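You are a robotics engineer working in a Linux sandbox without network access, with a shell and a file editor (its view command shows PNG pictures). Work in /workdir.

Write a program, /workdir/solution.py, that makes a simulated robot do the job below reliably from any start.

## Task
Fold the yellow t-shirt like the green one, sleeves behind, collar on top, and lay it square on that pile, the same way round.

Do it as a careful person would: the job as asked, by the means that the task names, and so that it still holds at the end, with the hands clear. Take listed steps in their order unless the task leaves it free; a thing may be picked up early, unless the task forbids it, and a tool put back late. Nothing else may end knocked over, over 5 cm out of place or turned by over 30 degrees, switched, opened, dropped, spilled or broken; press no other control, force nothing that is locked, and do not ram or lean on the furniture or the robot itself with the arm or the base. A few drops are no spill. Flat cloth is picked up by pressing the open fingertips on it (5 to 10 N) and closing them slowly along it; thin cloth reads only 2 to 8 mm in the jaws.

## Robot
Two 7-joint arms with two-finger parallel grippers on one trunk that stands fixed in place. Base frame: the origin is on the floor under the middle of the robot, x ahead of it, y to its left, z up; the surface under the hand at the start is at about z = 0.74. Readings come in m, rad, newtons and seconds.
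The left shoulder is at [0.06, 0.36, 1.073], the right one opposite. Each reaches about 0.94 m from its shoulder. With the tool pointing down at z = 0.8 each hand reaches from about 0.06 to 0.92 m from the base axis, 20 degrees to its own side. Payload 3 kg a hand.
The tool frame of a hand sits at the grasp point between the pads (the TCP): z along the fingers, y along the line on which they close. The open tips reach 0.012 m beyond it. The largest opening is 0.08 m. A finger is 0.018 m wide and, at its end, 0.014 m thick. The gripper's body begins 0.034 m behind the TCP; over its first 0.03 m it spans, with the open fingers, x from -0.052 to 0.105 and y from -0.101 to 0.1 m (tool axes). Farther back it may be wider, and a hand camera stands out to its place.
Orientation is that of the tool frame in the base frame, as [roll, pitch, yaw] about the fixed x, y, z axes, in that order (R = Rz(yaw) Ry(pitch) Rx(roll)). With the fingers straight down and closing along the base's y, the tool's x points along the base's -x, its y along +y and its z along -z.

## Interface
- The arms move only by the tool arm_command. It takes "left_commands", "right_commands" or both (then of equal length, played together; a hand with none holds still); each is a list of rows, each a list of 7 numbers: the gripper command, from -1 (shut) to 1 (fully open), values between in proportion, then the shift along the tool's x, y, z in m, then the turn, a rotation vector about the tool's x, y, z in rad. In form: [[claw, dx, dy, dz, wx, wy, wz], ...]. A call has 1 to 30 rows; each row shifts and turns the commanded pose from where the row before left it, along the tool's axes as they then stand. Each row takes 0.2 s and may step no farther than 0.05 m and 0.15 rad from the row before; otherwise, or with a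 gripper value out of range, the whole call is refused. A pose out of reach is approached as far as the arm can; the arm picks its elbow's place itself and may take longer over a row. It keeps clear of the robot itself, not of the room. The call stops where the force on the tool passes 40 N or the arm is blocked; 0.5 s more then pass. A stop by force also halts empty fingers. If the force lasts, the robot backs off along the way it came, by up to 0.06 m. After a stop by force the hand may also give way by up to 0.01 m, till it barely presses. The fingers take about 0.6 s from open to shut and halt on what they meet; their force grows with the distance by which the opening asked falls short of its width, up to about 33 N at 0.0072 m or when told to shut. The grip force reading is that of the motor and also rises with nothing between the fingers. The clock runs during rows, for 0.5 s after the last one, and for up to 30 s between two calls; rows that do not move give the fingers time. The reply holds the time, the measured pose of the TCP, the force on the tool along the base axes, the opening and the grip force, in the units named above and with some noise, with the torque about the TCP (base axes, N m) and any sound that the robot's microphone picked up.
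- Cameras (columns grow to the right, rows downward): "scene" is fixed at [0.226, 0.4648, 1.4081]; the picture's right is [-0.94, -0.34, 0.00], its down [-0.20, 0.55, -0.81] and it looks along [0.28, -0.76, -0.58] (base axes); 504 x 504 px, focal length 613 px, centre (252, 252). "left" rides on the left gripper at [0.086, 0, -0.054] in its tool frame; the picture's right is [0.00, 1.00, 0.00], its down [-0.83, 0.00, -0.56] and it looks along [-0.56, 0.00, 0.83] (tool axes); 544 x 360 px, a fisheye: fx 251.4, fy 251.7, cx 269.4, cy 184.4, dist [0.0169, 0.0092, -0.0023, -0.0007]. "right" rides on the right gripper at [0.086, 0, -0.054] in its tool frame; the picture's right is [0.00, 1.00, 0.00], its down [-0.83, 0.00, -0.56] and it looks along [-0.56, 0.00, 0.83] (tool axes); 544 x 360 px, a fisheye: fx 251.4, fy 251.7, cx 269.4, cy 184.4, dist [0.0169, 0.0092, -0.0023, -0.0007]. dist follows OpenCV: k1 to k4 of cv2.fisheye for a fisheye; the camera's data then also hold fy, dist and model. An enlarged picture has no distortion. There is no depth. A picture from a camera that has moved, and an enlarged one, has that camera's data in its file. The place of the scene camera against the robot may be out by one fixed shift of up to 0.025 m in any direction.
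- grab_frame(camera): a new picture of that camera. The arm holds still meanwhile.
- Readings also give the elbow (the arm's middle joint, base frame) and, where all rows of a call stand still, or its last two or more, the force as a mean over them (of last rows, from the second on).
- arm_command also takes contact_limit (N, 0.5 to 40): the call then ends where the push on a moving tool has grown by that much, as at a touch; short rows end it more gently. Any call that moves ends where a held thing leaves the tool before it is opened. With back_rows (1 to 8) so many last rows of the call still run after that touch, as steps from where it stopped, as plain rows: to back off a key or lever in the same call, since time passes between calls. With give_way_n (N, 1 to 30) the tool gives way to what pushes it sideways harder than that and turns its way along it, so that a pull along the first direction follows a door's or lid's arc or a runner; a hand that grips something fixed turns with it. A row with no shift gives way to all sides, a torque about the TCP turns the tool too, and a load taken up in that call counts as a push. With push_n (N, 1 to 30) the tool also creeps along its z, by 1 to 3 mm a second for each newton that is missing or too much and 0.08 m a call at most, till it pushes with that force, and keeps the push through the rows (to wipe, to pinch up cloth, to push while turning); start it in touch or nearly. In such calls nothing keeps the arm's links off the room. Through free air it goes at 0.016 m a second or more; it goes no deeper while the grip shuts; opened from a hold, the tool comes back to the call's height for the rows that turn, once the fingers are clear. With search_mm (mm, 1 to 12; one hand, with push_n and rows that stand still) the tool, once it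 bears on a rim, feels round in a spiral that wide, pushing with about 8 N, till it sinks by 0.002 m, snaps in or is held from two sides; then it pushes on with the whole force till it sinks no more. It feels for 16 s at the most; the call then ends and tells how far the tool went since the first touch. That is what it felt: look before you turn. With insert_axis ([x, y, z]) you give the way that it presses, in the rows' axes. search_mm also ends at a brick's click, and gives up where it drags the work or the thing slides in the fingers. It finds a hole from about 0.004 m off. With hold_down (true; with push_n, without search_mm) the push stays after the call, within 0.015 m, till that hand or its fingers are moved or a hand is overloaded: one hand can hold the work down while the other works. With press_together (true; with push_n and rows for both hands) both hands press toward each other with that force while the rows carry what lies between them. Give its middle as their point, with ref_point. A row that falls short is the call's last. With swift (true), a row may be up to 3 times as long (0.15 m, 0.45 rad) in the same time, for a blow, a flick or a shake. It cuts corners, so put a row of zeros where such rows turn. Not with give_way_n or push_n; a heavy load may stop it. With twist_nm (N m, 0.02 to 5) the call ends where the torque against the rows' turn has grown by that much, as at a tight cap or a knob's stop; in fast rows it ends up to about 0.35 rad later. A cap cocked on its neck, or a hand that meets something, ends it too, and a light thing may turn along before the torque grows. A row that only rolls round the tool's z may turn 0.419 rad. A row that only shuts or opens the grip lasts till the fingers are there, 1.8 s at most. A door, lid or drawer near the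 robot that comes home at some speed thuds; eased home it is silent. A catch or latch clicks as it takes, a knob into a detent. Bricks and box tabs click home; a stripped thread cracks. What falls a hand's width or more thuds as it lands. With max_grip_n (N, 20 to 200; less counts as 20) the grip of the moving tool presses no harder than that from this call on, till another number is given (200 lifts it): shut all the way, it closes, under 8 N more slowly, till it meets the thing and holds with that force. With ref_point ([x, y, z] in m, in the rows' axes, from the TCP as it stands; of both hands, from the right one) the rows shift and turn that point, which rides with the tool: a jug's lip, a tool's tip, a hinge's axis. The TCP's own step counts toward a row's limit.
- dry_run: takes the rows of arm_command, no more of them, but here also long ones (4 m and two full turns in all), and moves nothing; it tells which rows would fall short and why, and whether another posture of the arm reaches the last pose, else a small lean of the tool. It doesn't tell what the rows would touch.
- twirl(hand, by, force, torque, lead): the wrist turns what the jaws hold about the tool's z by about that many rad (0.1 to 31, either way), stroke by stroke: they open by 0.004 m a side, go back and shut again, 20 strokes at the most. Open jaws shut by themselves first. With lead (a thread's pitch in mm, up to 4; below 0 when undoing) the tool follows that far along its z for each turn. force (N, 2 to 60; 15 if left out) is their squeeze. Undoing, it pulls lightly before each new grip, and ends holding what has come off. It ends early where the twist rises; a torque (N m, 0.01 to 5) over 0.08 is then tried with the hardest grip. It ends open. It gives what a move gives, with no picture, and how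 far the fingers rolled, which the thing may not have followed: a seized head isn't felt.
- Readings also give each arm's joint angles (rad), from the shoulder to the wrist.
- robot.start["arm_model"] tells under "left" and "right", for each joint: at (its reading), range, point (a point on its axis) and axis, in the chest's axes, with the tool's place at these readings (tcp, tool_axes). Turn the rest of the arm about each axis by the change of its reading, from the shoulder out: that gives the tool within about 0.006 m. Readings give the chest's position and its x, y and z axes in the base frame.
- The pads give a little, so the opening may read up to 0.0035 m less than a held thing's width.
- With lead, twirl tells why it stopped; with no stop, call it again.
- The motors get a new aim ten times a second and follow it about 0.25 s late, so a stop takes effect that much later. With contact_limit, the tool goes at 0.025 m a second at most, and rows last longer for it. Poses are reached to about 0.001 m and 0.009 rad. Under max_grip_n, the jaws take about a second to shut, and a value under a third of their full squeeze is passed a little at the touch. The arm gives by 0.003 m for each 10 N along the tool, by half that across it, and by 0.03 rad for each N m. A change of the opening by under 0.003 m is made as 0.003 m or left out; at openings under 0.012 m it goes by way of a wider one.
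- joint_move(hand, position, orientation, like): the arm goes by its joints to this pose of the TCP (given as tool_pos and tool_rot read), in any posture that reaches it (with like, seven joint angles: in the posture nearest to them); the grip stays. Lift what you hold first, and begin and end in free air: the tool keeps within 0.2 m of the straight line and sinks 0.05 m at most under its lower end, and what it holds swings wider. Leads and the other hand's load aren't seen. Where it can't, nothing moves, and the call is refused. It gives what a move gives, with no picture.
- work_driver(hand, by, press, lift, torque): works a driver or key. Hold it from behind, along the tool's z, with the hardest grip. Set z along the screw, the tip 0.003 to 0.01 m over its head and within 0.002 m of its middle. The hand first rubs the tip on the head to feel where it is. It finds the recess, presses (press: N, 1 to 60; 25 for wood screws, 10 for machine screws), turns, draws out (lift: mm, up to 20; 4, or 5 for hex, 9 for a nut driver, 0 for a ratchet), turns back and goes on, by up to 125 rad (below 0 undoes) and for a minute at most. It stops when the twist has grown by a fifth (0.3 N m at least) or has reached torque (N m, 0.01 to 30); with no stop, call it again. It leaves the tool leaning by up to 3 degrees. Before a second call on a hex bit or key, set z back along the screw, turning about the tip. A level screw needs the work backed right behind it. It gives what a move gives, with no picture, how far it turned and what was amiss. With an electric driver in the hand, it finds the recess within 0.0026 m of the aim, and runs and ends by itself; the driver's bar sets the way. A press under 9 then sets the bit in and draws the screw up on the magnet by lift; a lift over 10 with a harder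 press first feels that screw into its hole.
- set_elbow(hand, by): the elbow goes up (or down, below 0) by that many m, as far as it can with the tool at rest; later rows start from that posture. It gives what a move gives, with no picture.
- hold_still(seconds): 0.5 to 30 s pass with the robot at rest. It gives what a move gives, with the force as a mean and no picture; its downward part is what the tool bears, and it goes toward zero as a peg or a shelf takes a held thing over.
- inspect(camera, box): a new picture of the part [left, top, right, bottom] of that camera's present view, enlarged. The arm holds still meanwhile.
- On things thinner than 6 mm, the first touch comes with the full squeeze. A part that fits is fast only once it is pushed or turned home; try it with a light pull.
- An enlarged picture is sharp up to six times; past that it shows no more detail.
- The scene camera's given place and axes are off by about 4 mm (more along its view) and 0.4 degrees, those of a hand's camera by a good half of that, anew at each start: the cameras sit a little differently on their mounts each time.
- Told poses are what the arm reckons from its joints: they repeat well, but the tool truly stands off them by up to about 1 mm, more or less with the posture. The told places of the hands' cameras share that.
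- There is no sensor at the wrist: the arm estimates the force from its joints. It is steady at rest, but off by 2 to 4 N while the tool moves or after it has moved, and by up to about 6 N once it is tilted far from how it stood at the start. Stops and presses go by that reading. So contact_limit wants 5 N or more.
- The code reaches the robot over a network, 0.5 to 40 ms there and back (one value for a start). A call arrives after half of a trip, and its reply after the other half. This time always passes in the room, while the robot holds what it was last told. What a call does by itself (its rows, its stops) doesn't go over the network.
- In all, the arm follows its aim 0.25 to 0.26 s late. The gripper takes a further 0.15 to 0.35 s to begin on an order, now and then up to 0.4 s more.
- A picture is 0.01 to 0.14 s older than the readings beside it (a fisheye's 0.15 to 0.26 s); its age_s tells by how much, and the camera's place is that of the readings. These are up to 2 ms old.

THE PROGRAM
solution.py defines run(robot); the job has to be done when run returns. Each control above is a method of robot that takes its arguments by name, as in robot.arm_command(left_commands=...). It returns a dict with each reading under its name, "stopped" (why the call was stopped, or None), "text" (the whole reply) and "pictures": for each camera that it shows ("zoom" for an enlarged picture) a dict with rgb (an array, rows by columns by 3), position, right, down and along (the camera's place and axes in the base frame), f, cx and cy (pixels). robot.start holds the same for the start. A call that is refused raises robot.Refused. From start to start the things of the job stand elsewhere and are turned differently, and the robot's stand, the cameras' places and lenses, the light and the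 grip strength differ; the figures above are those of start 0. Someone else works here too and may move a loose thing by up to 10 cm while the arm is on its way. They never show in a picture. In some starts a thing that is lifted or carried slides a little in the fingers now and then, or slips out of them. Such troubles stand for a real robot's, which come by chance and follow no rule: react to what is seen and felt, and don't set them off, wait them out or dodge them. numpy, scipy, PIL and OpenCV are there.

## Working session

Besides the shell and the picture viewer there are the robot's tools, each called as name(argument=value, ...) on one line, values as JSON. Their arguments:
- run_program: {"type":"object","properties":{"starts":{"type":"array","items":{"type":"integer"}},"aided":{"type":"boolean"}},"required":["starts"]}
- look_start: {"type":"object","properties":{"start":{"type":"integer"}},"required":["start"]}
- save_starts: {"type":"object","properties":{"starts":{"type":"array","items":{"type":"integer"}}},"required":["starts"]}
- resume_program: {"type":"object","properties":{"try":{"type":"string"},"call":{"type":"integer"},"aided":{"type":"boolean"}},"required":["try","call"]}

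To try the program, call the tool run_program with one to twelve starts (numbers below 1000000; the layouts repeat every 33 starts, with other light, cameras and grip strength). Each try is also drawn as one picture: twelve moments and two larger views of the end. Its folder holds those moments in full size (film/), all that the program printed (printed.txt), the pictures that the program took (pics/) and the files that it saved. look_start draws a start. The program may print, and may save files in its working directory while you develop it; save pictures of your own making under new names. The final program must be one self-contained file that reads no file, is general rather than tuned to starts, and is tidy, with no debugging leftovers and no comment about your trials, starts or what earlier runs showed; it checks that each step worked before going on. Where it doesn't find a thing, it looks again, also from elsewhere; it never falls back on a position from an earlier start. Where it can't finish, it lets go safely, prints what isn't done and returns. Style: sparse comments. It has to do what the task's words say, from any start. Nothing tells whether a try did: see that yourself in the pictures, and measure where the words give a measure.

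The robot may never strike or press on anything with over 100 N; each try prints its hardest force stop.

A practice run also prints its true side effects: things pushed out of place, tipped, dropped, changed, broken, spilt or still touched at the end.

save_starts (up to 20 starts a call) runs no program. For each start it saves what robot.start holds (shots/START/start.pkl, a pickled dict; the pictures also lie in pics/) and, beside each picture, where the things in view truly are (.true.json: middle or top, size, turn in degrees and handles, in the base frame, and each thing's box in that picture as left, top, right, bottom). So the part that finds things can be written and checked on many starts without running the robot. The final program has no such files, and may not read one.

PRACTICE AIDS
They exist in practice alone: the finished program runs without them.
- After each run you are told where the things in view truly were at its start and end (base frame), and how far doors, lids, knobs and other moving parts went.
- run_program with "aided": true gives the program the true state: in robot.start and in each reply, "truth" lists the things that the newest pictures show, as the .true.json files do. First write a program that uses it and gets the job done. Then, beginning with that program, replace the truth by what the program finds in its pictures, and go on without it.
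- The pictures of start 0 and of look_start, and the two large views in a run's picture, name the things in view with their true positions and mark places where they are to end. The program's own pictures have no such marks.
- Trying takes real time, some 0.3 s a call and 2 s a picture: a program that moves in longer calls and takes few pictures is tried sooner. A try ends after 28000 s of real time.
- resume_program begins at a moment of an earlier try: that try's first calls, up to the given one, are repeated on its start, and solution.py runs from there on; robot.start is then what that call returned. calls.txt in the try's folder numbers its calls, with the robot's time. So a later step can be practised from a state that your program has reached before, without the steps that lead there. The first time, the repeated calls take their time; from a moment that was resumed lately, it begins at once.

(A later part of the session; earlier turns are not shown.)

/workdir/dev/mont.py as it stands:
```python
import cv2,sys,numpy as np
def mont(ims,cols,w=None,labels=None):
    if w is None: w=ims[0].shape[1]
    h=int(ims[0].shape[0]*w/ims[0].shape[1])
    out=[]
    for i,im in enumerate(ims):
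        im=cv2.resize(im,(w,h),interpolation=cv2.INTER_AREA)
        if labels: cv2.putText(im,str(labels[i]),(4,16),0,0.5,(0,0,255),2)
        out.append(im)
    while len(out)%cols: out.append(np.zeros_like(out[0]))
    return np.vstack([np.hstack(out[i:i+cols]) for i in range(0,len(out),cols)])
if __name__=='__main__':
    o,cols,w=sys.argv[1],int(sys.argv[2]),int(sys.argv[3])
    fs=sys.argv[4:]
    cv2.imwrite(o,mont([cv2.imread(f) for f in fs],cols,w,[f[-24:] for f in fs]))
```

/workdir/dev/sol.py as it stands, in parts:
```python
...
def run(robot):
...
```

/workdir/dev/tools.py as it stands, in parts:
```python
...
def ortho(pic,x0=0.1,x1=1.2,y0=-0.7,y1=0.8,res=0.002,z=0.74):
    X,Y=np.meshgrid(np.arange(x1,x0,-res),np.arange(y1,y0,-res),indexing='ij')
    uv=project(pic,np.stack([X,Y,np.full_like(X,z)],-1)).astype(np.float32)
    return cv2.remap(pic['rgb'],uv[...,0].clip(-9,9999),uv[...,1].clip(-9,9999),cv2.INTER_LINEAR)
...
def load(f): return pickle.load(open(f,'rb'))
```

```bash
cd /workdir; for s in 4 9 10 25; do echo "=== $s"; grep -e '^fit' -e '^  side' -e '^one' -e '^strip' -e TROUBLE -e '^packet' -e '!!' -e '^end' runs/023_start$s/log.txt | cut -c1-170 | sed -e "s/{'left': array.*//" ; done
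```

```text
=== 4
fit 0.127 area 0.028 [0.545, 0.127] -124.189 neck 0 {}
fit 0.27 area 0.089 [0.51, 0.032] 36.042 neck 0.004000000189989805 {1: np.float64(0.053)}
  side 1 back_up True cover 0.592 ready False 
fit 0.281 area 0.107 [0.634, -0.068] 96.438 neck 0.0020000000949949026 {1: np.float64(0.065)}
  side 1 back_up True cover 0.727 ready False 
fit 0.221 area 0.101 [0.338, 0.102] 4.342 neck 0.004000000189989805 {}
fit 0.28 area 0.079 [0.522, 0.242] -40.462 neck 0.06199999898672104 {1: np.float64(0.031)}
  side 1 back_up False cover 0.526 ready False 
fit 0.274 area 0.12 [0.584, 0.273] -97.492 neck 0.04500000178813934 {-1: np.float64(0.06)}
  side -1 back_up True cover 0.798 ready False 
fit 0.405 area 0.131 [0.644, 0.318] -95.621 neck 0.004000000189989805 {1: np.float64(0.031), -1: np.float64(0.05)}
  side 1 back_up True cover 0.884 ready True 
one t=248.6/3062 | l [0.548 0.256 1.169] F[-2.7, 0.6, -1.0] w0.0799 | r [ 0.549 -0.082  1.169] F[1.6, 0.0, -0.7] w0.0799 el -0.32 arm -0.431
one 0.516 [0.56, 0.316] -91.219 lines [0.095, 0.095, 0.096] bare/stray cm2 34.96 0.0 0.012
TROUBLE the first fold is untidy
fit 0.293 area 0.107 [0.558, 0.309] -89.972 neck 0.014999999664723873 {-1: np.float64(0.01)}
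  side -1 back_up False cover 0.728 ready False 
fit 0.463 area 0.125 [0.539, 0.302] -89.084 neck 0.014999999664723873 {-1: np.float64(0.033)}
  side -1 back_up False cover 0.853 ready False 
fit 0.372 area 0.129 [0.547, 0.301] -90.019 neck 0.008999999612569809 {-1: np.float64(0.048)}
  side -1 back_up False cover 0.875 ready False 
fit 0.352 area 0.117 [0.558, 0.293] -92.966 neck 0.00800000037997961 {1: np.float64(0.054), -1: np.float64(0.04)}
  side 1 back_up True cover 0.791 ready False 
fit 0.274 area 0.116 [0.625, 0.295] -90.0 neck 0.013000000268220901 {1: np.float64(0.043)}
  side 1 back_up True cover 0.782 ready False 
fit 0.423 area 0.129 [0.635, 0.293] -94.513 neck 0.03799999877810478 {1: np.float64(0.039), -1: np.float64(0.02)}
fit 0.434 area 0.129 [0.633, 0.292] -94.446 neck 0.03500000014901161 {1: np.float64(0.043), -1: np.float64(0.01)}
  side -1 back_up True cover 0.872 ready True 
one t=418.4/6102 | l [0.549 0.258 1.169] F[-2.3, 1.2, -1.9] w0.0797 | r [ 0.546 -0.083  1.17 ] F[0.2, 0.2, -3.0] w0.0794 el -0.32 arm -0.432
one 0.37 [0.548, 0.301] -90.016 lines [0.094, 0.096, 0.096] bare/stray cm2 77.68 0.0 0.037
TROUBLE the first fold is untidy
fit 0.262 area 0.098 [0.533, 0.287] -91.452 neck 0.0020000000949949026 {-1: np.float64(0.013)}
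  side -1 back_up False cover 0.666 ready False 
fit 0.328 area 0.126 [0.547, 0.313] -90.01 neck 0.039000000804662704 {-1: np.float64(0.04)}
  side -1 back_up True cover 0.854 ready False 
fit 0.273 area 0.118 [0.607, 0.294] -90.959 neck 0.01899999938905239 {1: np.float64(0.044), -1: np.float64(0.046)}
  side 1 back_up True cover 0.8 ready False 
fit 0.315 area 0.13 [0.62, 0.299] -87.071 neck 0.008999999612569809 {1: np.float64(0.019), -1: np.float64(0.026)}
  side 1 back_up True cover 0.873 ready True 
one t=527.8/7589 | l [0.548 0.257 1.169] F[-2.0, 0.5, -1.7] w0.0799 | r [ 0.548 -0.083  1.17 ] F[-0.1, 0.2, -1.0] w0.0799 el -0.32 arm -0.432
one 0.453 [0.563, 0.291] -91.612 lines [0.095, 0.095, 0.093] bare/stray cm2 14.88 0.0 0.036
strip t=546.2/7756 | l [0.556 0.245 1.171] F[-1.2, 1.1, -3.5] w0.0797 | r [ 0.556 -0.095  1.17 ] F[0.3, -1.1, -1.2] w0.0799 el -0.32 arm -0.435
strip 0.501 [0.561, 0.295] -90.287 widths [0.178, 0.178, 0.176, 0.174, 0.176] bare/stray cm2 0.0 0.0
strip t=570.5/7816 | l [0.56  0.243 1.17 ] F[-2.2, 0.1, -1.9] w0.0797 | r [ 0.559 -0.097  1.17 ] F[-2.6, -1.3, 0.7] w0.0799 el -0.32 arm -0.456
strip 0.487 [0.561, 0.293] -90.389 widths [0.176, 0.178, 0.176, 0.174, 0.176] bare/stray cm2 0.28 0.0
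strip t=590.0/7991 | l [0.559 0.244 1.17 ] F[-1.5, -1.1, -0.3] w0.0799 | r [ 0.562 -0.096  1.169] F[0.6, 0.1, 0.2] w0.0799 el -0.32 arm -0.434
strip 0.519 [0.563, 0.301] -90.782 widths [0.18, 0.18, 0.178, 0.174, 0.176] bare/stray cm2 0.04 0.0
   !! [array([0.573, 0.222, 1.2  ]), array([0.527, 0.06 , 1.2  ])] ['stops so far: 2, the hardest at 40 N', 'stopped in row 3 (left hand): the held thing left the tool; t
TROUBLE stopped in row 3 (left hand): the held thing left the tool; the commanded pose is now the measured one
fit 0.245 area 0.074 [0.482, 0.312] -89.105 neck 0 {}
fit 0.308 area 0.094 [0.505, 0.33] -41.37 neck 0.054999999701976776 {1: np.float64(0.008)}
  side 1 back_up False cover 0.635 ready False 
TROUBLE the shirt would not lie flat
TROUBLE the shirt would not lie flat
TROUBLE the shirt would not lie flat
TROUBLE the shirt would not lie flat
TROUBLE the shirt would not lie flat
end t=776.1/9071 | l [0.401 0.301 1.201] F[-0.3, 0.1, -0.8] w0.0799 | r [ 0.33 -0.3   1.15] F[0.3, -0.3, -0.9] w0.0799 el -0.35 arm -0.471
=== 9
fit 0.124 area 0.028 [0.606, -0.224] 165.942 neck 0.0 {}
fit 0.22 area 0.071 [0.836, -0.088] 127.583 neck 0.003000000026077032 {}
fit 0.226 area 0.075 [0.843, -0.108] 127.663 neck 0.0010000000474974513 {}
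fit 0.239 area 0.061 [0.71, -0.092] 76.504 neck 0 {1: np.float64(0.058)}
  side 1 back_up True cover 0.415 ready False 
fit 0.264 area 0.111 [0.593, -0.051] 100.693 neck 0.05900000035762787 {}
fit 0.207 area 0.085 [0.812, -0.114] 126.656 neck 0 {1: np.float64(0.054)}
  side 1 back_up True cover 0.569 ready False 
fit 0.348 area 0.125 [0.612, -0.094] 91.061 neck 0.024000000208616257 {1: np.float64(0.018)}
  side 1 back_up True cover 0.833 ready False 
fit 0.34 area 0.122 [0.563, -0.084] 90.618 neck 0.14100000262260437 {1: np.float64(0.023), -1: np.float64(0.028)}
  side -1 back_up True cover 0.823 ready False 
fit 0.33 area 0.109 [0.572, -0.08] 91.274 neck 0 {1: np.float64(0.036), -1: np.float64(0.027)}
  side 1 back_up True cover 0.742 ready False 
fit 0.42 area 0.112 [0.587, -0.08] 93.514 neck 0 {1: np.float64(0.035), -1: np.float64(0.026)}
  side 1 back_up True cover 0.764 ready False 
fit 0.434 area 0.113 [0.571, -0.089] 89.988 neck 0 {1: np.float64(0.031), -1: np.float64(0.022)}
fit 0.455 area 0.113 [0.571, -0.087] 89.993 neck 0 {1: np.float64(0.032), -1: np.float64(0.022)}
  side 1 back_up True cover 0.771 ready False 
fit 0.398 area 0.116 [0.574, -0.082] 92.673 neck 0.003000000026077032 {1: np.float64(0.033), -1: np.float64(0.018)}
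  side 1 back_up True cover 0.784 ready False 
fit 0.419 area 0.117 [0.569, -0.086] 91.123 neck 0.0020000000949949026 {1: np.float64(0.03), -1: np.float64(0.017)}
  side 1 back_up True cover 0.799 ready False 
fit 0.39 area 0.117 [0.565, -0.084] 91.12 neck 0.004000000189989805 {1: np.float64(0.03), -1: np.float64(0.023)}
  side 1 back_up True cover 0.795 ready False 
fit 0.426 area 0.12 [0.561, -0.087] 90.02 neck 0.012000000104308128 {1: np.float64(0.033), -1: np.float64(0.015)}
  side 1 back_up True cover 0.816 ready False 
fit 0.422 area 0.12 [0.567, -0.086] 91.046 neck 0.012000000104308128 {1: np.float64(0.037), -1: np.float64(0.022)}
fit 0.309 area 0.089 [0.509, -0.033] 41.552 neck 0.07900000363588333 {1: np.float64(0.027)}
  side 1 back_up False cover 0.6 ready False 
fit 0.363 area 0.131 [0.55, -0.093] 90.932 neck 0.0560000017285347 {1: np.float64(0.023), -1: np.float64(0.057)}
  side -1 back_up True cover 0.889 ready False 
fit 0.273 area 0.112 [0.533, -0.099] 85.173 neck 0.009999999776482582 {-1: np.float64(0.023)}
  side -1 back_up False cover 0.76 ready False 
TROUBLE the shirt would not lie flat
TROUBLE the shirt would not lie flat
TROUBLE the shirt would not lie flat
TROUBLE the shirt would not lie flat
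TROUBLE the shirt would not lie flat
TROUBLE the shirt would not lie flat
TROUBLE the shirt would not lie flat
TROUBLE the shirt would not lie flat
end t=805.4/10003 | l [0.4 0.3 1.2] F[-1.8, 1.1, -0.7] w0.0797 | r [ 0.33 -0.3   1.15] F[2.2, 1.0, -0.1] w0.0797 el -0.35 arm -0.481
=== 10
fit 0.104 area 0.019 [0.397, 0.09] -114.19 neck 0.0 {}
fit 0.232 area 0.073 [0.594, -0.019] 55.1 neck 0.008999999612569809 {1: np.float64(0.068)}
  side 1 back_up True cover 0.485 ready False 
   !! [array([0.803, 0.291, 1.134]), array([0.803, 0.055, 1.246])] ['right hand out of reach, approached as far as the arm can: row 3 (row 3: the arm would meet the other
TROUBLE a pose was out of reach
fit 0.152 area 0.05 [0.522, -0.031] 95.53 neck 0.00800000037997961 {}
fit 0.337 area 0.102 [0.49, 0.038] 34.508 neck 0.05999999865889549 {1: np.float64(0.048)}
  side 1 back_up False cover 0.685 ready False 
TROUBLE the arms would meet
fit 0.32 area 0.104 [0.483, 0.049] 33.871 neck 0.050999999046325684 {1: np.float64(0.039)}
  side 1 back_up False cover 0.693 ready False 
fit 0.358 area 0.124 [0.558, -0.06] 94.798 neck 0.06199999898672104 {1: np.float64(0.029)}
  side 1 back_up False cover 0.837 ready False 
fit 0.338 area 0.121 [0.542, -0.054] 94.269 neck 0.01899999938905239 {1: np.float64(0.036)}
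  side 1 back_up True cover 0.82 ready False 
fit 0.369 area 0.124 [0.536, -0.074] 91.781 neck 0.006000000052154064 {1: np.float64(0.044), -1: np.float64(0.029)}
  side 1 back_up True cover 0.836 ready False 
fit 0.422 area 0.133 [0.539, -0.054] 90.975 neck 0.003000000026077032 {1: np.float64(0.045), -1: np.float64(0.008)}
  side -1 back_up False cover 0.902 ready False 
fit 0.594 area 0.14 [0.52, -0.078] 87.497 neck 0.0020000000949949026 {1: np.float64(0.017), -1: np.float64(0.017)}
fit 0.574 area 0.14 [0.519, -0.077] 87.388 neck 0.004000000189989805 {1: np.float64(0.015), -1: np.float64(0.023)}
  side 1 back_up True cover 0.95 ready True 
one t=373.2/5315 | l [0.524 0.32  1.169] F[0.9, 2.3, -0.9] w0.08 | r [ 0.525 -0.02   1.169] F[-1.6, 0.4, -0.9] w0.0794 el -0.31 arm -0.417
one 0.531 [0.537, -0.063] 91.614 lines [0.096, 0.097, 0.097] bare/stray cm2 25.88 0.0 0.02
TROUBLE the first fold is untidy
fit 0.306 area 0.108 [0.538, -0.063] 90.975 neck 0.017000000923871994 {-1: np.float64(0.017)}
  side -1 back_up False cover 0.73 ready False 
fit 0.55 area 0.14 [0.532, -0.06] 90.823 neck 0.057999998331069946 {1: np.float64(0.016), -1: np.float64(0.021)}
  side -1 back_up True cover 0.95 ready True 
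one t=437.6/6450 | l [0.524 0.319 1.17 ] F[0.7, 2.3, -0.2] w0.08 | r [ 0.524 -0.02   1.171] F[-0.6, 0.1, 1.1] w0.08 el -0.31 arm -0.415
one 0.436 [0.519, -0.07] 88.56 lines [0.085, 0.093, 0.095] bare/stray cm2 43.0 0.0 0.015
TROUBLE the first fold is untidy
fit 0.283 area 0.101 [0.517, -0.073] 89.664 neck 0.03999999910593033 {-1: np.float64(0.01)}
  side -1 back_up True cover 0.677 ready False 
fit 0.348 area 0.128 [0.534, -0.057] 93.035 neck 0.2750000059604645 {1: np.float64(0.017), -1: np.float64(0.033)}
  side -1 back_up True cover 0.868 ready True 
one t=501.9/7201 | l [0.524 0.322 1.17 ] F[-0.3, 1.7, -0.1] w0.08 | r [ 0.523 -0.019  1.17 ] F[-0.6, -0.1, 0.6] w0.0794 el -0.31 arm -0.415
one 0.388 [0.501, -0.06] 86.506 lines [0.071, 0.095, 0.094] bare/stray cm2 45.72 0.0 0.03
TROUBLE the first fold is untidy
fit 0.239 area 0.101 [0.561, -0.086] 86.162 neck 0.004000000189989805 {}
fit 0.382 area 0.116 [0.83, 0.133] -179.277 neck 0.024000000208616257 {1: np.float64(0.027), -1: np.float64(0.004)}
  side 1 back_up True cover 0.787 ready False 
fit 0.43 area 0.127 [0.566, 0.326] -92.244 neck 0.017999999225139618 {1: np.float64(0.024), -1: np.float64(0.02)}
  side 1 back_up True cover 0.861 ready True 
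one t=607.5/8198 | l [0.547 0.285 1.17 ] F[1.5, 1.6, 0.6] w0.08 | r [ 0.548 -0.054  1.171] F[-1.2, -0.4, -0.8] w0.08 el -0.32 arm -0.427
one 0.447 [0.564, 0.33] -92.006 lines [0.087, 0.096, 0.092] bare/stray cm2 82.76 0.0 0.019
TROUBLE the first fold is untidy
fit 0.249 area 0.094 [0.559, 0.328] -90.992 neck 0.020999999716877937 {-1: np.float64(0.018)}
  side -1 back_up False cover 0.635 ready False 
fit 0.44 area 0.12 [0.549, 0.333] -89.972 neck 0.006000000052154064 {1: np.float64(0.026), -1: np.float64(0.013)}
  side 1 back_up True cover 0.814 ready False 
TROUBLE the shirt would not lie flat
TROUBLE the shirt would not lie flat
end t=694.3/8777 | l [0.4   0.299 1.2  ] F[-0.1, -0.5, 0.3] w0.08 | r [ 0.33 -0.3   1.15] F[-0.6, 0.6, 0.2] w0.0797 el -0.35 arm -0.471
=== 25
fit 0.133 area 0.027 [0.509, 0.113] -110.402 neck 0.0010000000474974513 {}
fit 0.17 area 0.066 [0.856, -0.135] 130.288 neck 0.0010000000474974513 {}
fit 0.29 area 0.085 [0.504, -0.07] 40.181 neck 0.04500000178813934 {1: np.float64(0.015)}
  side 1 back_up False cover 0.576 ready False 
fit 0.237 area 0.122 [0.534, -0.059] 94.31 neck 0.027000000700354576 {-1: np.float64(0.052)}
  side -1 back_up True cover 0.822 ready False 
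fit 0.385 area 0.121 [0.56, -0.117] 80.933 neck 0.009999999776482582 {1: np.float64(0.03), -1: np.float64(0.029)}
  side 1 back_up True cover 0.821 ready False 
fit 0.396 area 0.128 [0.6, -0.095] 84.172 neck 0.017000000923871994 {1: np.float64(0.016), -1: np.float64(0.039)}
  side 1 back_up True cover 0.87 ready True 
one t=227.5/2473 | l [0.523 0.298 1.17 ] F[-2.2, -2.9, 0.9] w0.0799 | r [ 0.523 -0.04   1.171] F[0.7, 0.9, -0.6] w0.0799 el -0.31 arm -0.422
one 0.686 [0.534, -0.083] 89.995 lines [0.098, 0.096, 0.096] bare/stray cm2 0.0 0.0 0.01
strip t=246.6/2874 | l [0.532 0.303 1.17 ] F[-2.4, -0.1, 1.5] w0.0799 | r [ 0.533 -0.04   1.17 ] F[0.1, 0.0, 0.7] w0.0792 el -0.31 arm -0.42
strip 0.472 [0.531, -0.081] 89.137 widths [0.176, 0.176, 0.174, 0.176, 0.174] bare/stray cm2 0.0 0.0
strip t=273.2/2949 | l [0.536 0.31  1.17 ] F[-3.2, -2.2, 3.0] w0.0799 | r [ 0.536 -0.031  1.171] F[-1.0, -0.5, 0.3] w0.0799 el -0.31 arm -0.458
strip 0.473 [0.531, -0.082] 88.972 widths [0.176, 0.176, 0.173, 0.177, 0.172] bare/stray cm2 0.0 0.0
strip t=292.7/3247 | l [0.534 0.306 1.172] F[-3.3, -1.5, -0.1] w0.0799 | r [ 0.536 -0.03   1.17 ] F[-0.2, 0.2, -0.4] w0.0799 el -0.31 arm -0.444
strip 0.515 [0.533, -0.093] 89.643 widths [0.176, 0.176, 0.178, 0.178, 0.176] bare/stray cm2 0.0 0.0
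strip t=314.1/3512 | l [0.536 0.297 1.172] F[-1.8, -0.9, 0.4] w0.0795 | r [ 0.535 -0.043  1.171] F[-0.5, 1.1, 0.9] w0.0799 el -0.31 arm -0.447
strip 0.519 [0.534, -0.101] 89.857 widths [0.176, 0.176, 0.178, 0.18, 0.174] bare/stray cm2 0.0 0.0
TROUBLE the shoulders could not be pinched
fit 0.265 area 0.074 [0.465, -0.109] 89.961 neck 0.0020000000949949026 {}
fit 0.269 area 0.06 [0.85, 0.344] -118.824 neck 0.0 {}
fit 0.264 area 0.06 [0.852, 0.344] -118.69 neck 0.0 {}
fit 0.262 area 0.06 [0.851, 0.343] -118.455 neck 0.0 {}
fit 0.153 area 0.069 [0.614, -0.019] 56.357 neck 0.003000000026077032 {}
fit 0.171 area 0.07 [0.862, -0.063] 129.514 neck 0.0010000000474974513 {}
fit 0.161 area 0.067 [0.816, 0.4] -124.556 neck 0.0 {}
fit 0.174 area 0.069 [0.519, 0.106] 25.6 neck 0.003000000026077032 {}
fit 0.173 area 0.07 [0.519, 0.106] 26.69 neck 0.0010000000474974513 {}
fit 0.205 area 0.057 [0.643, -0.04] 59.368 neck 0 {}
fit 0.322 area 0.099 [0.493, 0.305] -40.979 neck 0.06700000166893005 {1: np.float64(0.012)}
  side 1 back_up False cover 0.673 ready False 
fit 0.425 area 0.136 [0.572, 0.285] -92.281 neck 0.010999999940395355 {-1: np.float64(0.029)}
  side -1 back_up False cover 0.924 ready False 
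fit 0.524 area 0.139 [0.553, 0.292] -88.731 neck 0.003000000026077032 {-1: np.float64(0.02)}
  side -1 back_up False cover 0.942 ready False 
fit 0.459 area 0.134 [0.544, 0.297] -90.255 neck 0.04500000178813934 {}
TROUBLE the shirt would not lie flat
TROUBLE the shirt would not lie flat
TROUBLE the shirt would not lie flat
TROUBLE the shirt would not lie flat
TROUBLE the shirt would not lie flat
TROUBLE the shirt would not lie flat
TROUBLE the shirt would not lie flat
end t=1159.9/12682 | l [0.4 0.3 1.2] F[-2.4, -1.2, 0.2] w0.0799 | r [ 0.33 -0.3   1.15] F[-0.5, 0.7, 0.3] w0.0799 el -0.35 arm -0.476
```

```bash
cd /workdir; cat dev/tools.py; ls runs/023_start2 | tr '\n' ' '; python3 - <<'E'
from dev.tools import *
for s in (2,5,6):
    fs=sorted(glob.glob(f'runs/023_start{s}/v*_pile_rz.pkl')); print(s,fs[-4:])
E
```

```text
import sys; sys.path.insert(0,'/workdir/dev')
from base import *
from mont import mont
import glob
def ortho(pic,x0=0.1,x1=1.2,y0=-0.7,y1=0.8,res=0.002,z=0.74):
    X,Y=np.meshgrid(np.arange(x1,x0,-res),np.arange(y1,y0,-res),indexing='ij')
    uv=project(pic,np.stack([X,Y,np.full_like(X,z)],-1)).astype(np.float32)
    return cv2.remap(pic['rgb'],uv[...,0].clip(-9,9999),uv[...,1].clip(-9,9999),cv2.INTER_LINEAR)
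def grid(im,x1=1.2,y1=0.8,res=0.002):
    im=im.copy()
    for x in np.arange(0,1.3,0.1):
        r=int(round((x1-x)/res)); cv2.line(im,(0,r),(im.shape[1],r),(255,255,255) if abs(x-0.5)>0.01 else (255,0,0),1)
    for y in np.arange(-0.8,0.9,0.1):
        c=int(round((y1-y)/res)); cv2.line(im,(c,0),(c,im.shape[0]),(255,255,255) if abs(y)>0.01 else (255,0,0),1)
    return im
def save(f,im): cv2.imwrite(f,im[...,::-1])
def load(f): return pickle.load(open(f,'rb'))
calls.txt film film.png log.txt pics printed.txt solution.py v001_site_l.pkl v002_site_r.pkl v003_pile_r.pkl v004_pile_rz.pkl v005_flat_l.pkl v006_flat_r.pkl v007_flat_lz.pkl v008_flat_rz.pkl v009_trail_r.pkl v010_trail_rz.pkl v011_trail_r.pkl v012_trail_rz.pkl v013_trail_r.pkl v014_trail_rz.pkl v015_trail_r.pkl v016_trail_rz.pkl v017_flat_l.pkl v018_flat_r.pkl v019_flat_lz.pkl v020_flat_rz.pkl v021_flat_l.pkl v022_flat_r.pkl v023_flat_lz.pkl v024_flat_rz.pkl v025_trail_r.pkl v026_trail_rz.pkl v027_trail_r.pkl v028_trail_rz.pkl v029_flat_l.pkl v030_flat_r.pkl v031_flat_lz.pkl v032_flat_rz.pkl v033_flat_l.pkl v034_flat_r.pkl v035_flat_lz.pkl v036_flat_rz.pkl v037_flat_l.pkl v038_flat_r.pkl v039_flat_lz.pkl v040_flat_rz.pkl v041_flat_l.pkl v042_flat_r.pkl v043_flat_lz.pkl v044_flat_rz.pkl v045_one_l.pkl v046_one_r.pkl v047_one_lz.pkl v048_one_rz.pkl v049_strip_l.pkl v050_strip_r.pkl v051_strip_lz.pkl v052_strip_rz.pkl v053_pile_r.pkl v054_pile_rz.pkl v055_pile_r.pkl v056_pile_rz.pkl v057_strip_l.pkl v058_strip_r.pkl v059_strip_lz.pkl v060_strip_rz.pkl v061_turned_l.pkl v062_turned_r.pkl v063_pile_r.pkl v064_pile_rz.pkl v065_pile_r.pkl v066_pile_rz.pkl v067_pile_r.pkl v068_pile_rz.pkl 2 ['runs/023_start2/v056_pile_rz.pkl', 'runs/023_start2/v064_pile_rz.pkl', 'runs/023_start2/v066_pile_rz.pkl', 'runs/023_start2/v068_pile_rz.pkl']
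5 ['runs/023_start5/v060_pile_rz.pkl', 'runs/023_start5/v068_pile_rz.pkl', 'runs/023_start5/v070_pile_rz.pkl', 'runs/023_start5/v072_pile_rz.pkl']
6 ['runs/023_start6/v072_pile_rz.pkl', 'runs/023_start6/v080_pile_rz.pkl', 'runs/023_start6/v082_pile_rz.pkl', 'runs/023_start6/v084_pile_rz.pkl']
```

View /workdir/runs/023_start2/film.png

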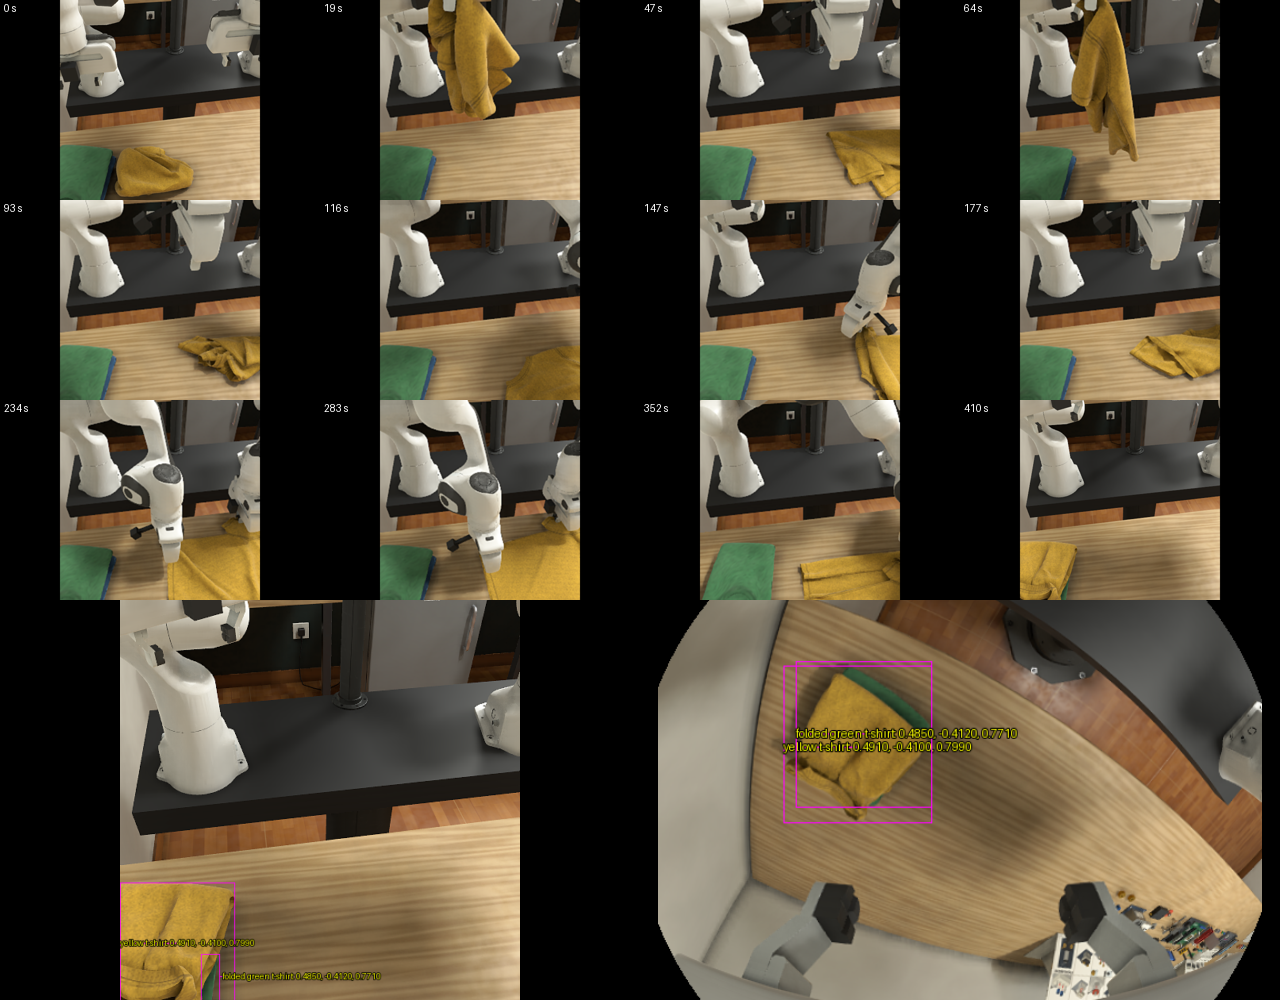

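```bash
cd /workdir; python3 -m dev.pv 3 520 023_start2/v064_pile_rz 023_start5/v068_pile_rz 023_start6/v080_pile_rz; for s in 2 5 6; do grep -A12 '^strip t' runs/023_start$s/log.txt | tail -13 | cut -c1-200 | grep -v -e swing -e swivel -e dry; done
```

```text
strip t=346.0/4885 | l [0.559 0.198 1.17 ] F[-1.0, 0.6, 0.9] w0.0798 | r [ 0.56  -0.142  1.17 ] F[-1.1, -1.3, 2.2] w0.0801 el -0.33 arm -0.473
strip 0.502 [0.563, 0.247] -90.839 widths [0.172, 0.174, 0.179, 0.179, 0.18] bare/stray cm2 0.0 0.0
  near t=351.9/4943 | l [0.639 0.226 0.758] F[-0.3, 0.4, 3.7] w0.0358 | r [0.488 0.228 0.758] F[1.8, 0.5, 3.6] w0.0358 el -0.09 arm -0.208
  shut t=359.4/5192 | l [0.639 0.226 0.758] F[-2.0, -0.2, 6.8] w0.0039 | r [0.489 0.229 0.757] F[0.5, 0.3, 6.2] w0.0048 el -0.09 arm -0.179
  hung t=363.0/5332 | l [0.59  0.159 1.198] F[-1.9, -1.2, 0.9] w0.0036 | r [0.508 0.013 1.197] F[0.8, 1.7, 1.3] w0.0045 el -0.32 arm -0.428
  turned t=365.4/5436 | l [ 0.567 -0.064  1.221] F[-0.6, -0.1, 0.1] w0.0036 | r [ 0.536 -0.229  1.22 ] F[0.9, 0.0, 0.9] w0.0045 el -0.41 arm -0.526
   pile [0.486, -0.348] 179.04 [0.209, 0.178] notch [0.003, 0.129]
  pile seen [0.491, -0.348] [0.498, -0.347]
  lower t=371.4/5647 | l [ 0.384 -0.241  1.022] F[-1.0, -1.0, 2.9] w0.0034 | r [ 0.355 -0.407  1.022] F[0.0, 3.6, 3.3] w0.0042 el -0.47 arm -0.583
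  upper t=375.1/5805 | l [ 0.572 -0.277  0.817] F[0.1, -0.6, 2.1] w0.0036 | r [ 0.541 -0.44   0.817] F[-0.4, 1.1, 2.6] w0.0042 el -0.29 arm -0.544
packet edges [-0.012, 0.004, -0.013, 0.01] bare/stray 5.28 0.0 neck 0 [{'name': 'yellow t-shirt', 'centre': [0.499, -0.343, 0.799], 'corners': [[0.384, -0.408, 0.792], [0.557, -0.447, 0.806], [0.59, -
strip t=370.2/5066 | l [0.532 0.371 1.17 ] F[-0.4, 2.0, 1.1] w0.0801 | r [0.532 0.032 1.168] F[0.7, -0.9, 1.6] w0.0801 el -0.28 arm -0.454
strip 0.465 [0.535, -0.02] 90.756 widths [0.176, 0.18, 0.191, 0.185, 0.184] bare/stray cm2 2.24 0.0
  near t=377.0/5092 | l [ 0.46  -0.001  0.759] F[-0.8, 2.2, 1.5] w0.0358 | r [0.611 0.001 0.759] F[-1.5, 2.0, 2.7] w0.0358 el -0.26 arm -0.379
  shut t=384.4/5302 | l [ 0.461 -0.001  0.757] F[-0.7, 1.8, 5.6] w0.0017 | r [0.61  0.001 0.757] F[0.4, 1.0, 5.7] w0.0045 el -0.26 arm -0.367
  hung t=387.8/5404 | l [0.498 0.206 1.198] F[1.3, -1.3, 0.3] w0.0017 | r [0.604 0.078 1.196] F[-2.5, 1.3, -0.9] w0.0039 el -0.24 arm -0.348
  turned t=390.5/5487 | l [0.534 0.042 1.22 ] F[0.1, 1.2, 0.6] w0.0017 | r [ 0.596 -0.115  1.22 ] F[-0.3, 0.6, -0.2] w0.0036 el -0.33 arm -0.442
   pile [0.557, -0.235] 20.801 [0.212, 0.174] notch [0.082, -0.002]
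  pile seen [0.561, -0.234] [0.565, -0.237]
  lower t=397.6/5690 | l [ 0.414 -0.208  1.023] F[-1.0, -0.4, 0.4] w0.0017 | r [ 0.478 -0.364  1.022] F[0.3, 2.8, 0.3] w0.0022 el -0.36 arm -0.481
  upper t=401.2/5797 | l [ 0.59  -0.136  0.818] F[-2.5, -0.4, -1.0] w0.0017 | r [ 0.652 -0.292  0.817] F[0.9, 2.4, 1.0] w0.0022 el -0.34 arm -0.459
packet edges [-0.027, 0.034, 0.01, 0.012] bare/stray 24.8 12.68 neck 0.0020000000949949026 [{'name': 'yellow t-shirt', 'centre': [0.546, -0.245, 0.794], 'corners': [[0.413, -0.184, 0.767], [0.526, -0.
strip t=438.0/6085 | l [0.559 0.281 1.17 ] F[-2.7, 0.9, -1.1] w0.0801 | r [ 0.56  -0.059  1.169] F[-0.3, -3.5, -0.4] w0.0798 el -0.31 arm -0.453
strip 0.477 [0.56, 0.334] -90.191 widths [0.172, 0.173, 0.18, 0.18, 0.182] bare/stray cm2 0.0 0.0
  near t=443.0/6112 | l [0.636 0.314 0.758] F[-1.7, 0.1, 4.7] w0.0357 | r [0.485 0.314 0.758] F[0.9, -2.0, -0.2] w0.036 el -0.08 arm -0.18
  shut t=445.1/6168 | l [0.636 0.314 0.758] F[-4.1, -1.2, 8.7] w0.0018 | r [0.487 0.315 0.757] F[1.0, -3.3, 5.5] w0.0018 el -0.08 arm -0.169
  hung t=449.2/6313 | l [0.566 0.257 1.197] F[-2.4, -2.0, -0.7] w0.0018 | r [0.535 0.092 1.195] F[0.4, -2.3, -1.7] w0.0018 el -0.27 arm -0.375
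  turned t=451.6/6364 | l [0.529 0.03  1.221] F[-1.7, -1.7, -0.2] w0.0018 | r [ 0.573 -0.13   1.22 ] F[-0.6, -2.8, 0.7] w0.0018 el -0.33 arm -0.449
   pile [0.501, -0.25] 17.143 [0.207, 0.175] notch [0.068, 0.001]
  pile seen [0.506, -0.249] [0.514, -0.25]
  lower t=457.6/6528 | l [ 0.367 -0.205  1.022] F[-1.5, -1.6, 2.3] w0.0018 | r [ 0.412 -0.365  1.022] F[0.6, -4.6, -1.3] w0.0018 el -0.37 arm -0.491
  upper t=461.4/6658 | l [ 0.548 -0.152  0.817] F[-1.6, -1.6, 1.4] w0.0018 | r [ 0.594 -0.314  0.816] F[-1.0, -2.8, -2.5] w0.0018 el -0.33 arm -0.451
packet edges [-0.01, 0.018, 0.005, 0.031] bare/stray 6.12 5.4 neck 0.007000000216066837 [{'name': 'yellow t-shirt', 'centre': [0.495, -0.252, 0.796], 'corners': [[0.383, -0.177, 0.787], [0.435, -0.392
```

View /workdir/dev/m1.png

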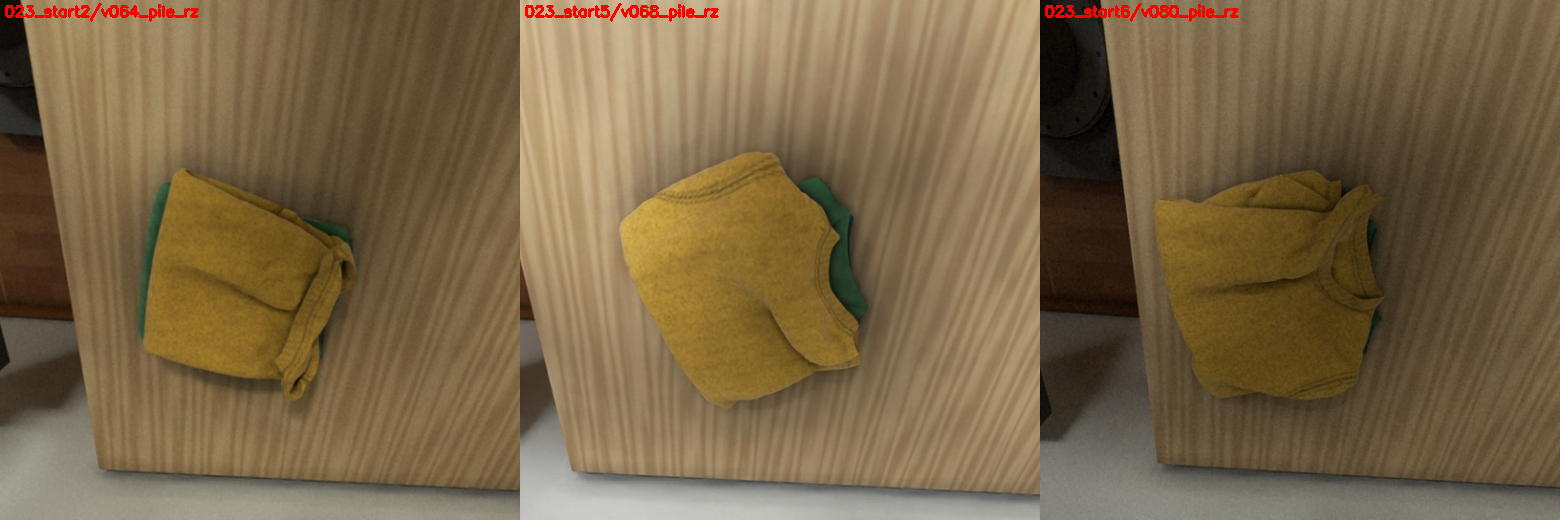

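```bash
cd /workdir; cat > dev/sv.py <<'E'
"""ortho montage of the two-hand views of runs: sv.py cols width run[:lo-hi]..."""
from dev.tools import *
import sys
cols,w=int(sys.argv[1]),int(sys.argv[2])
ims=[];lab=[]
for r in sys.argv[3:]:
    lo,hi=0,999
    if ':' in r: r,p=r.split(':'); lo,hi=map(int,p.split('-'))
    for f in sorted(glob.glob(f'runs/{r}/v*_rz.pkl')):
        n=int(f.split('/')[-1][1:4]); tag=f.split('_')[-2]
        if not lo<=n<=hi or tag in('pile',) or (tag=='trail' and 'T' not in sys.argv[0]+__import__('os').environ.get('T','')): continue
        p=load(f); im=ortho(p,0.25,0.95,-0.25,0.45,0.7/w,z=0.745)
        ims.append(im[:w,:w,::-1].copy()); lab.append(r.split('start')[1]+' '+str(n)+' '+tag)
cv2.imwrite('dev/m1.png',mont(ims,cols,w,lab))
E
python3 -m dev.sv 5 380 023_start2 023_start5:1-64
```

```text
(no output)
```

View /workdir/dev/m1.png

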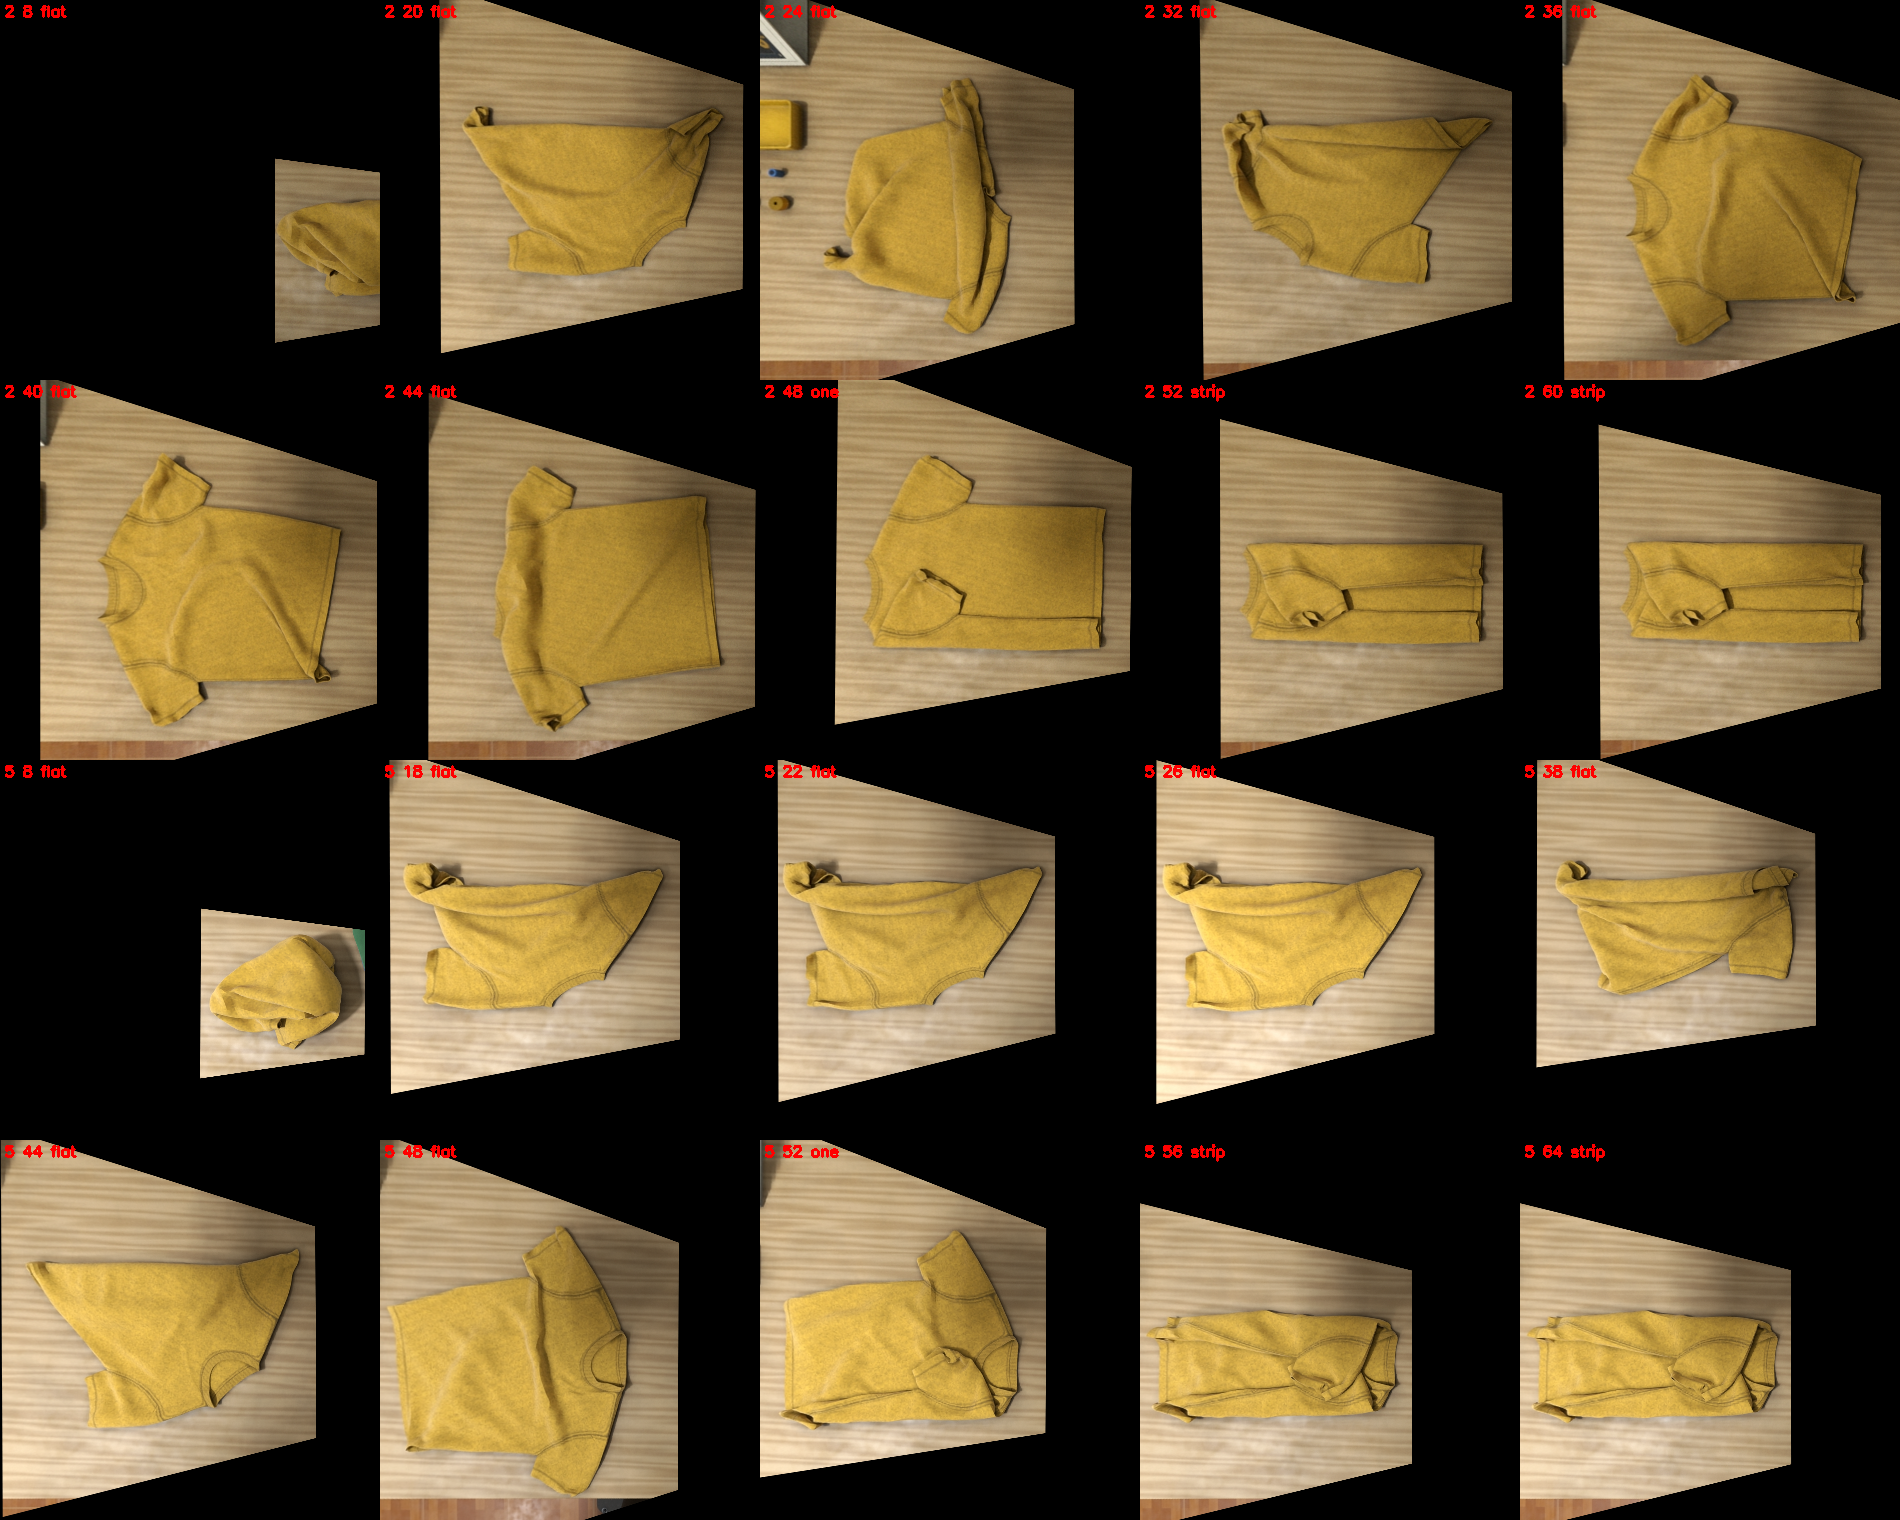

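```bash
cd /workdir; python3 -m dev.sv 6 320 023_start6:9-75 023_start10:9-200
```

```text
(no output)
```

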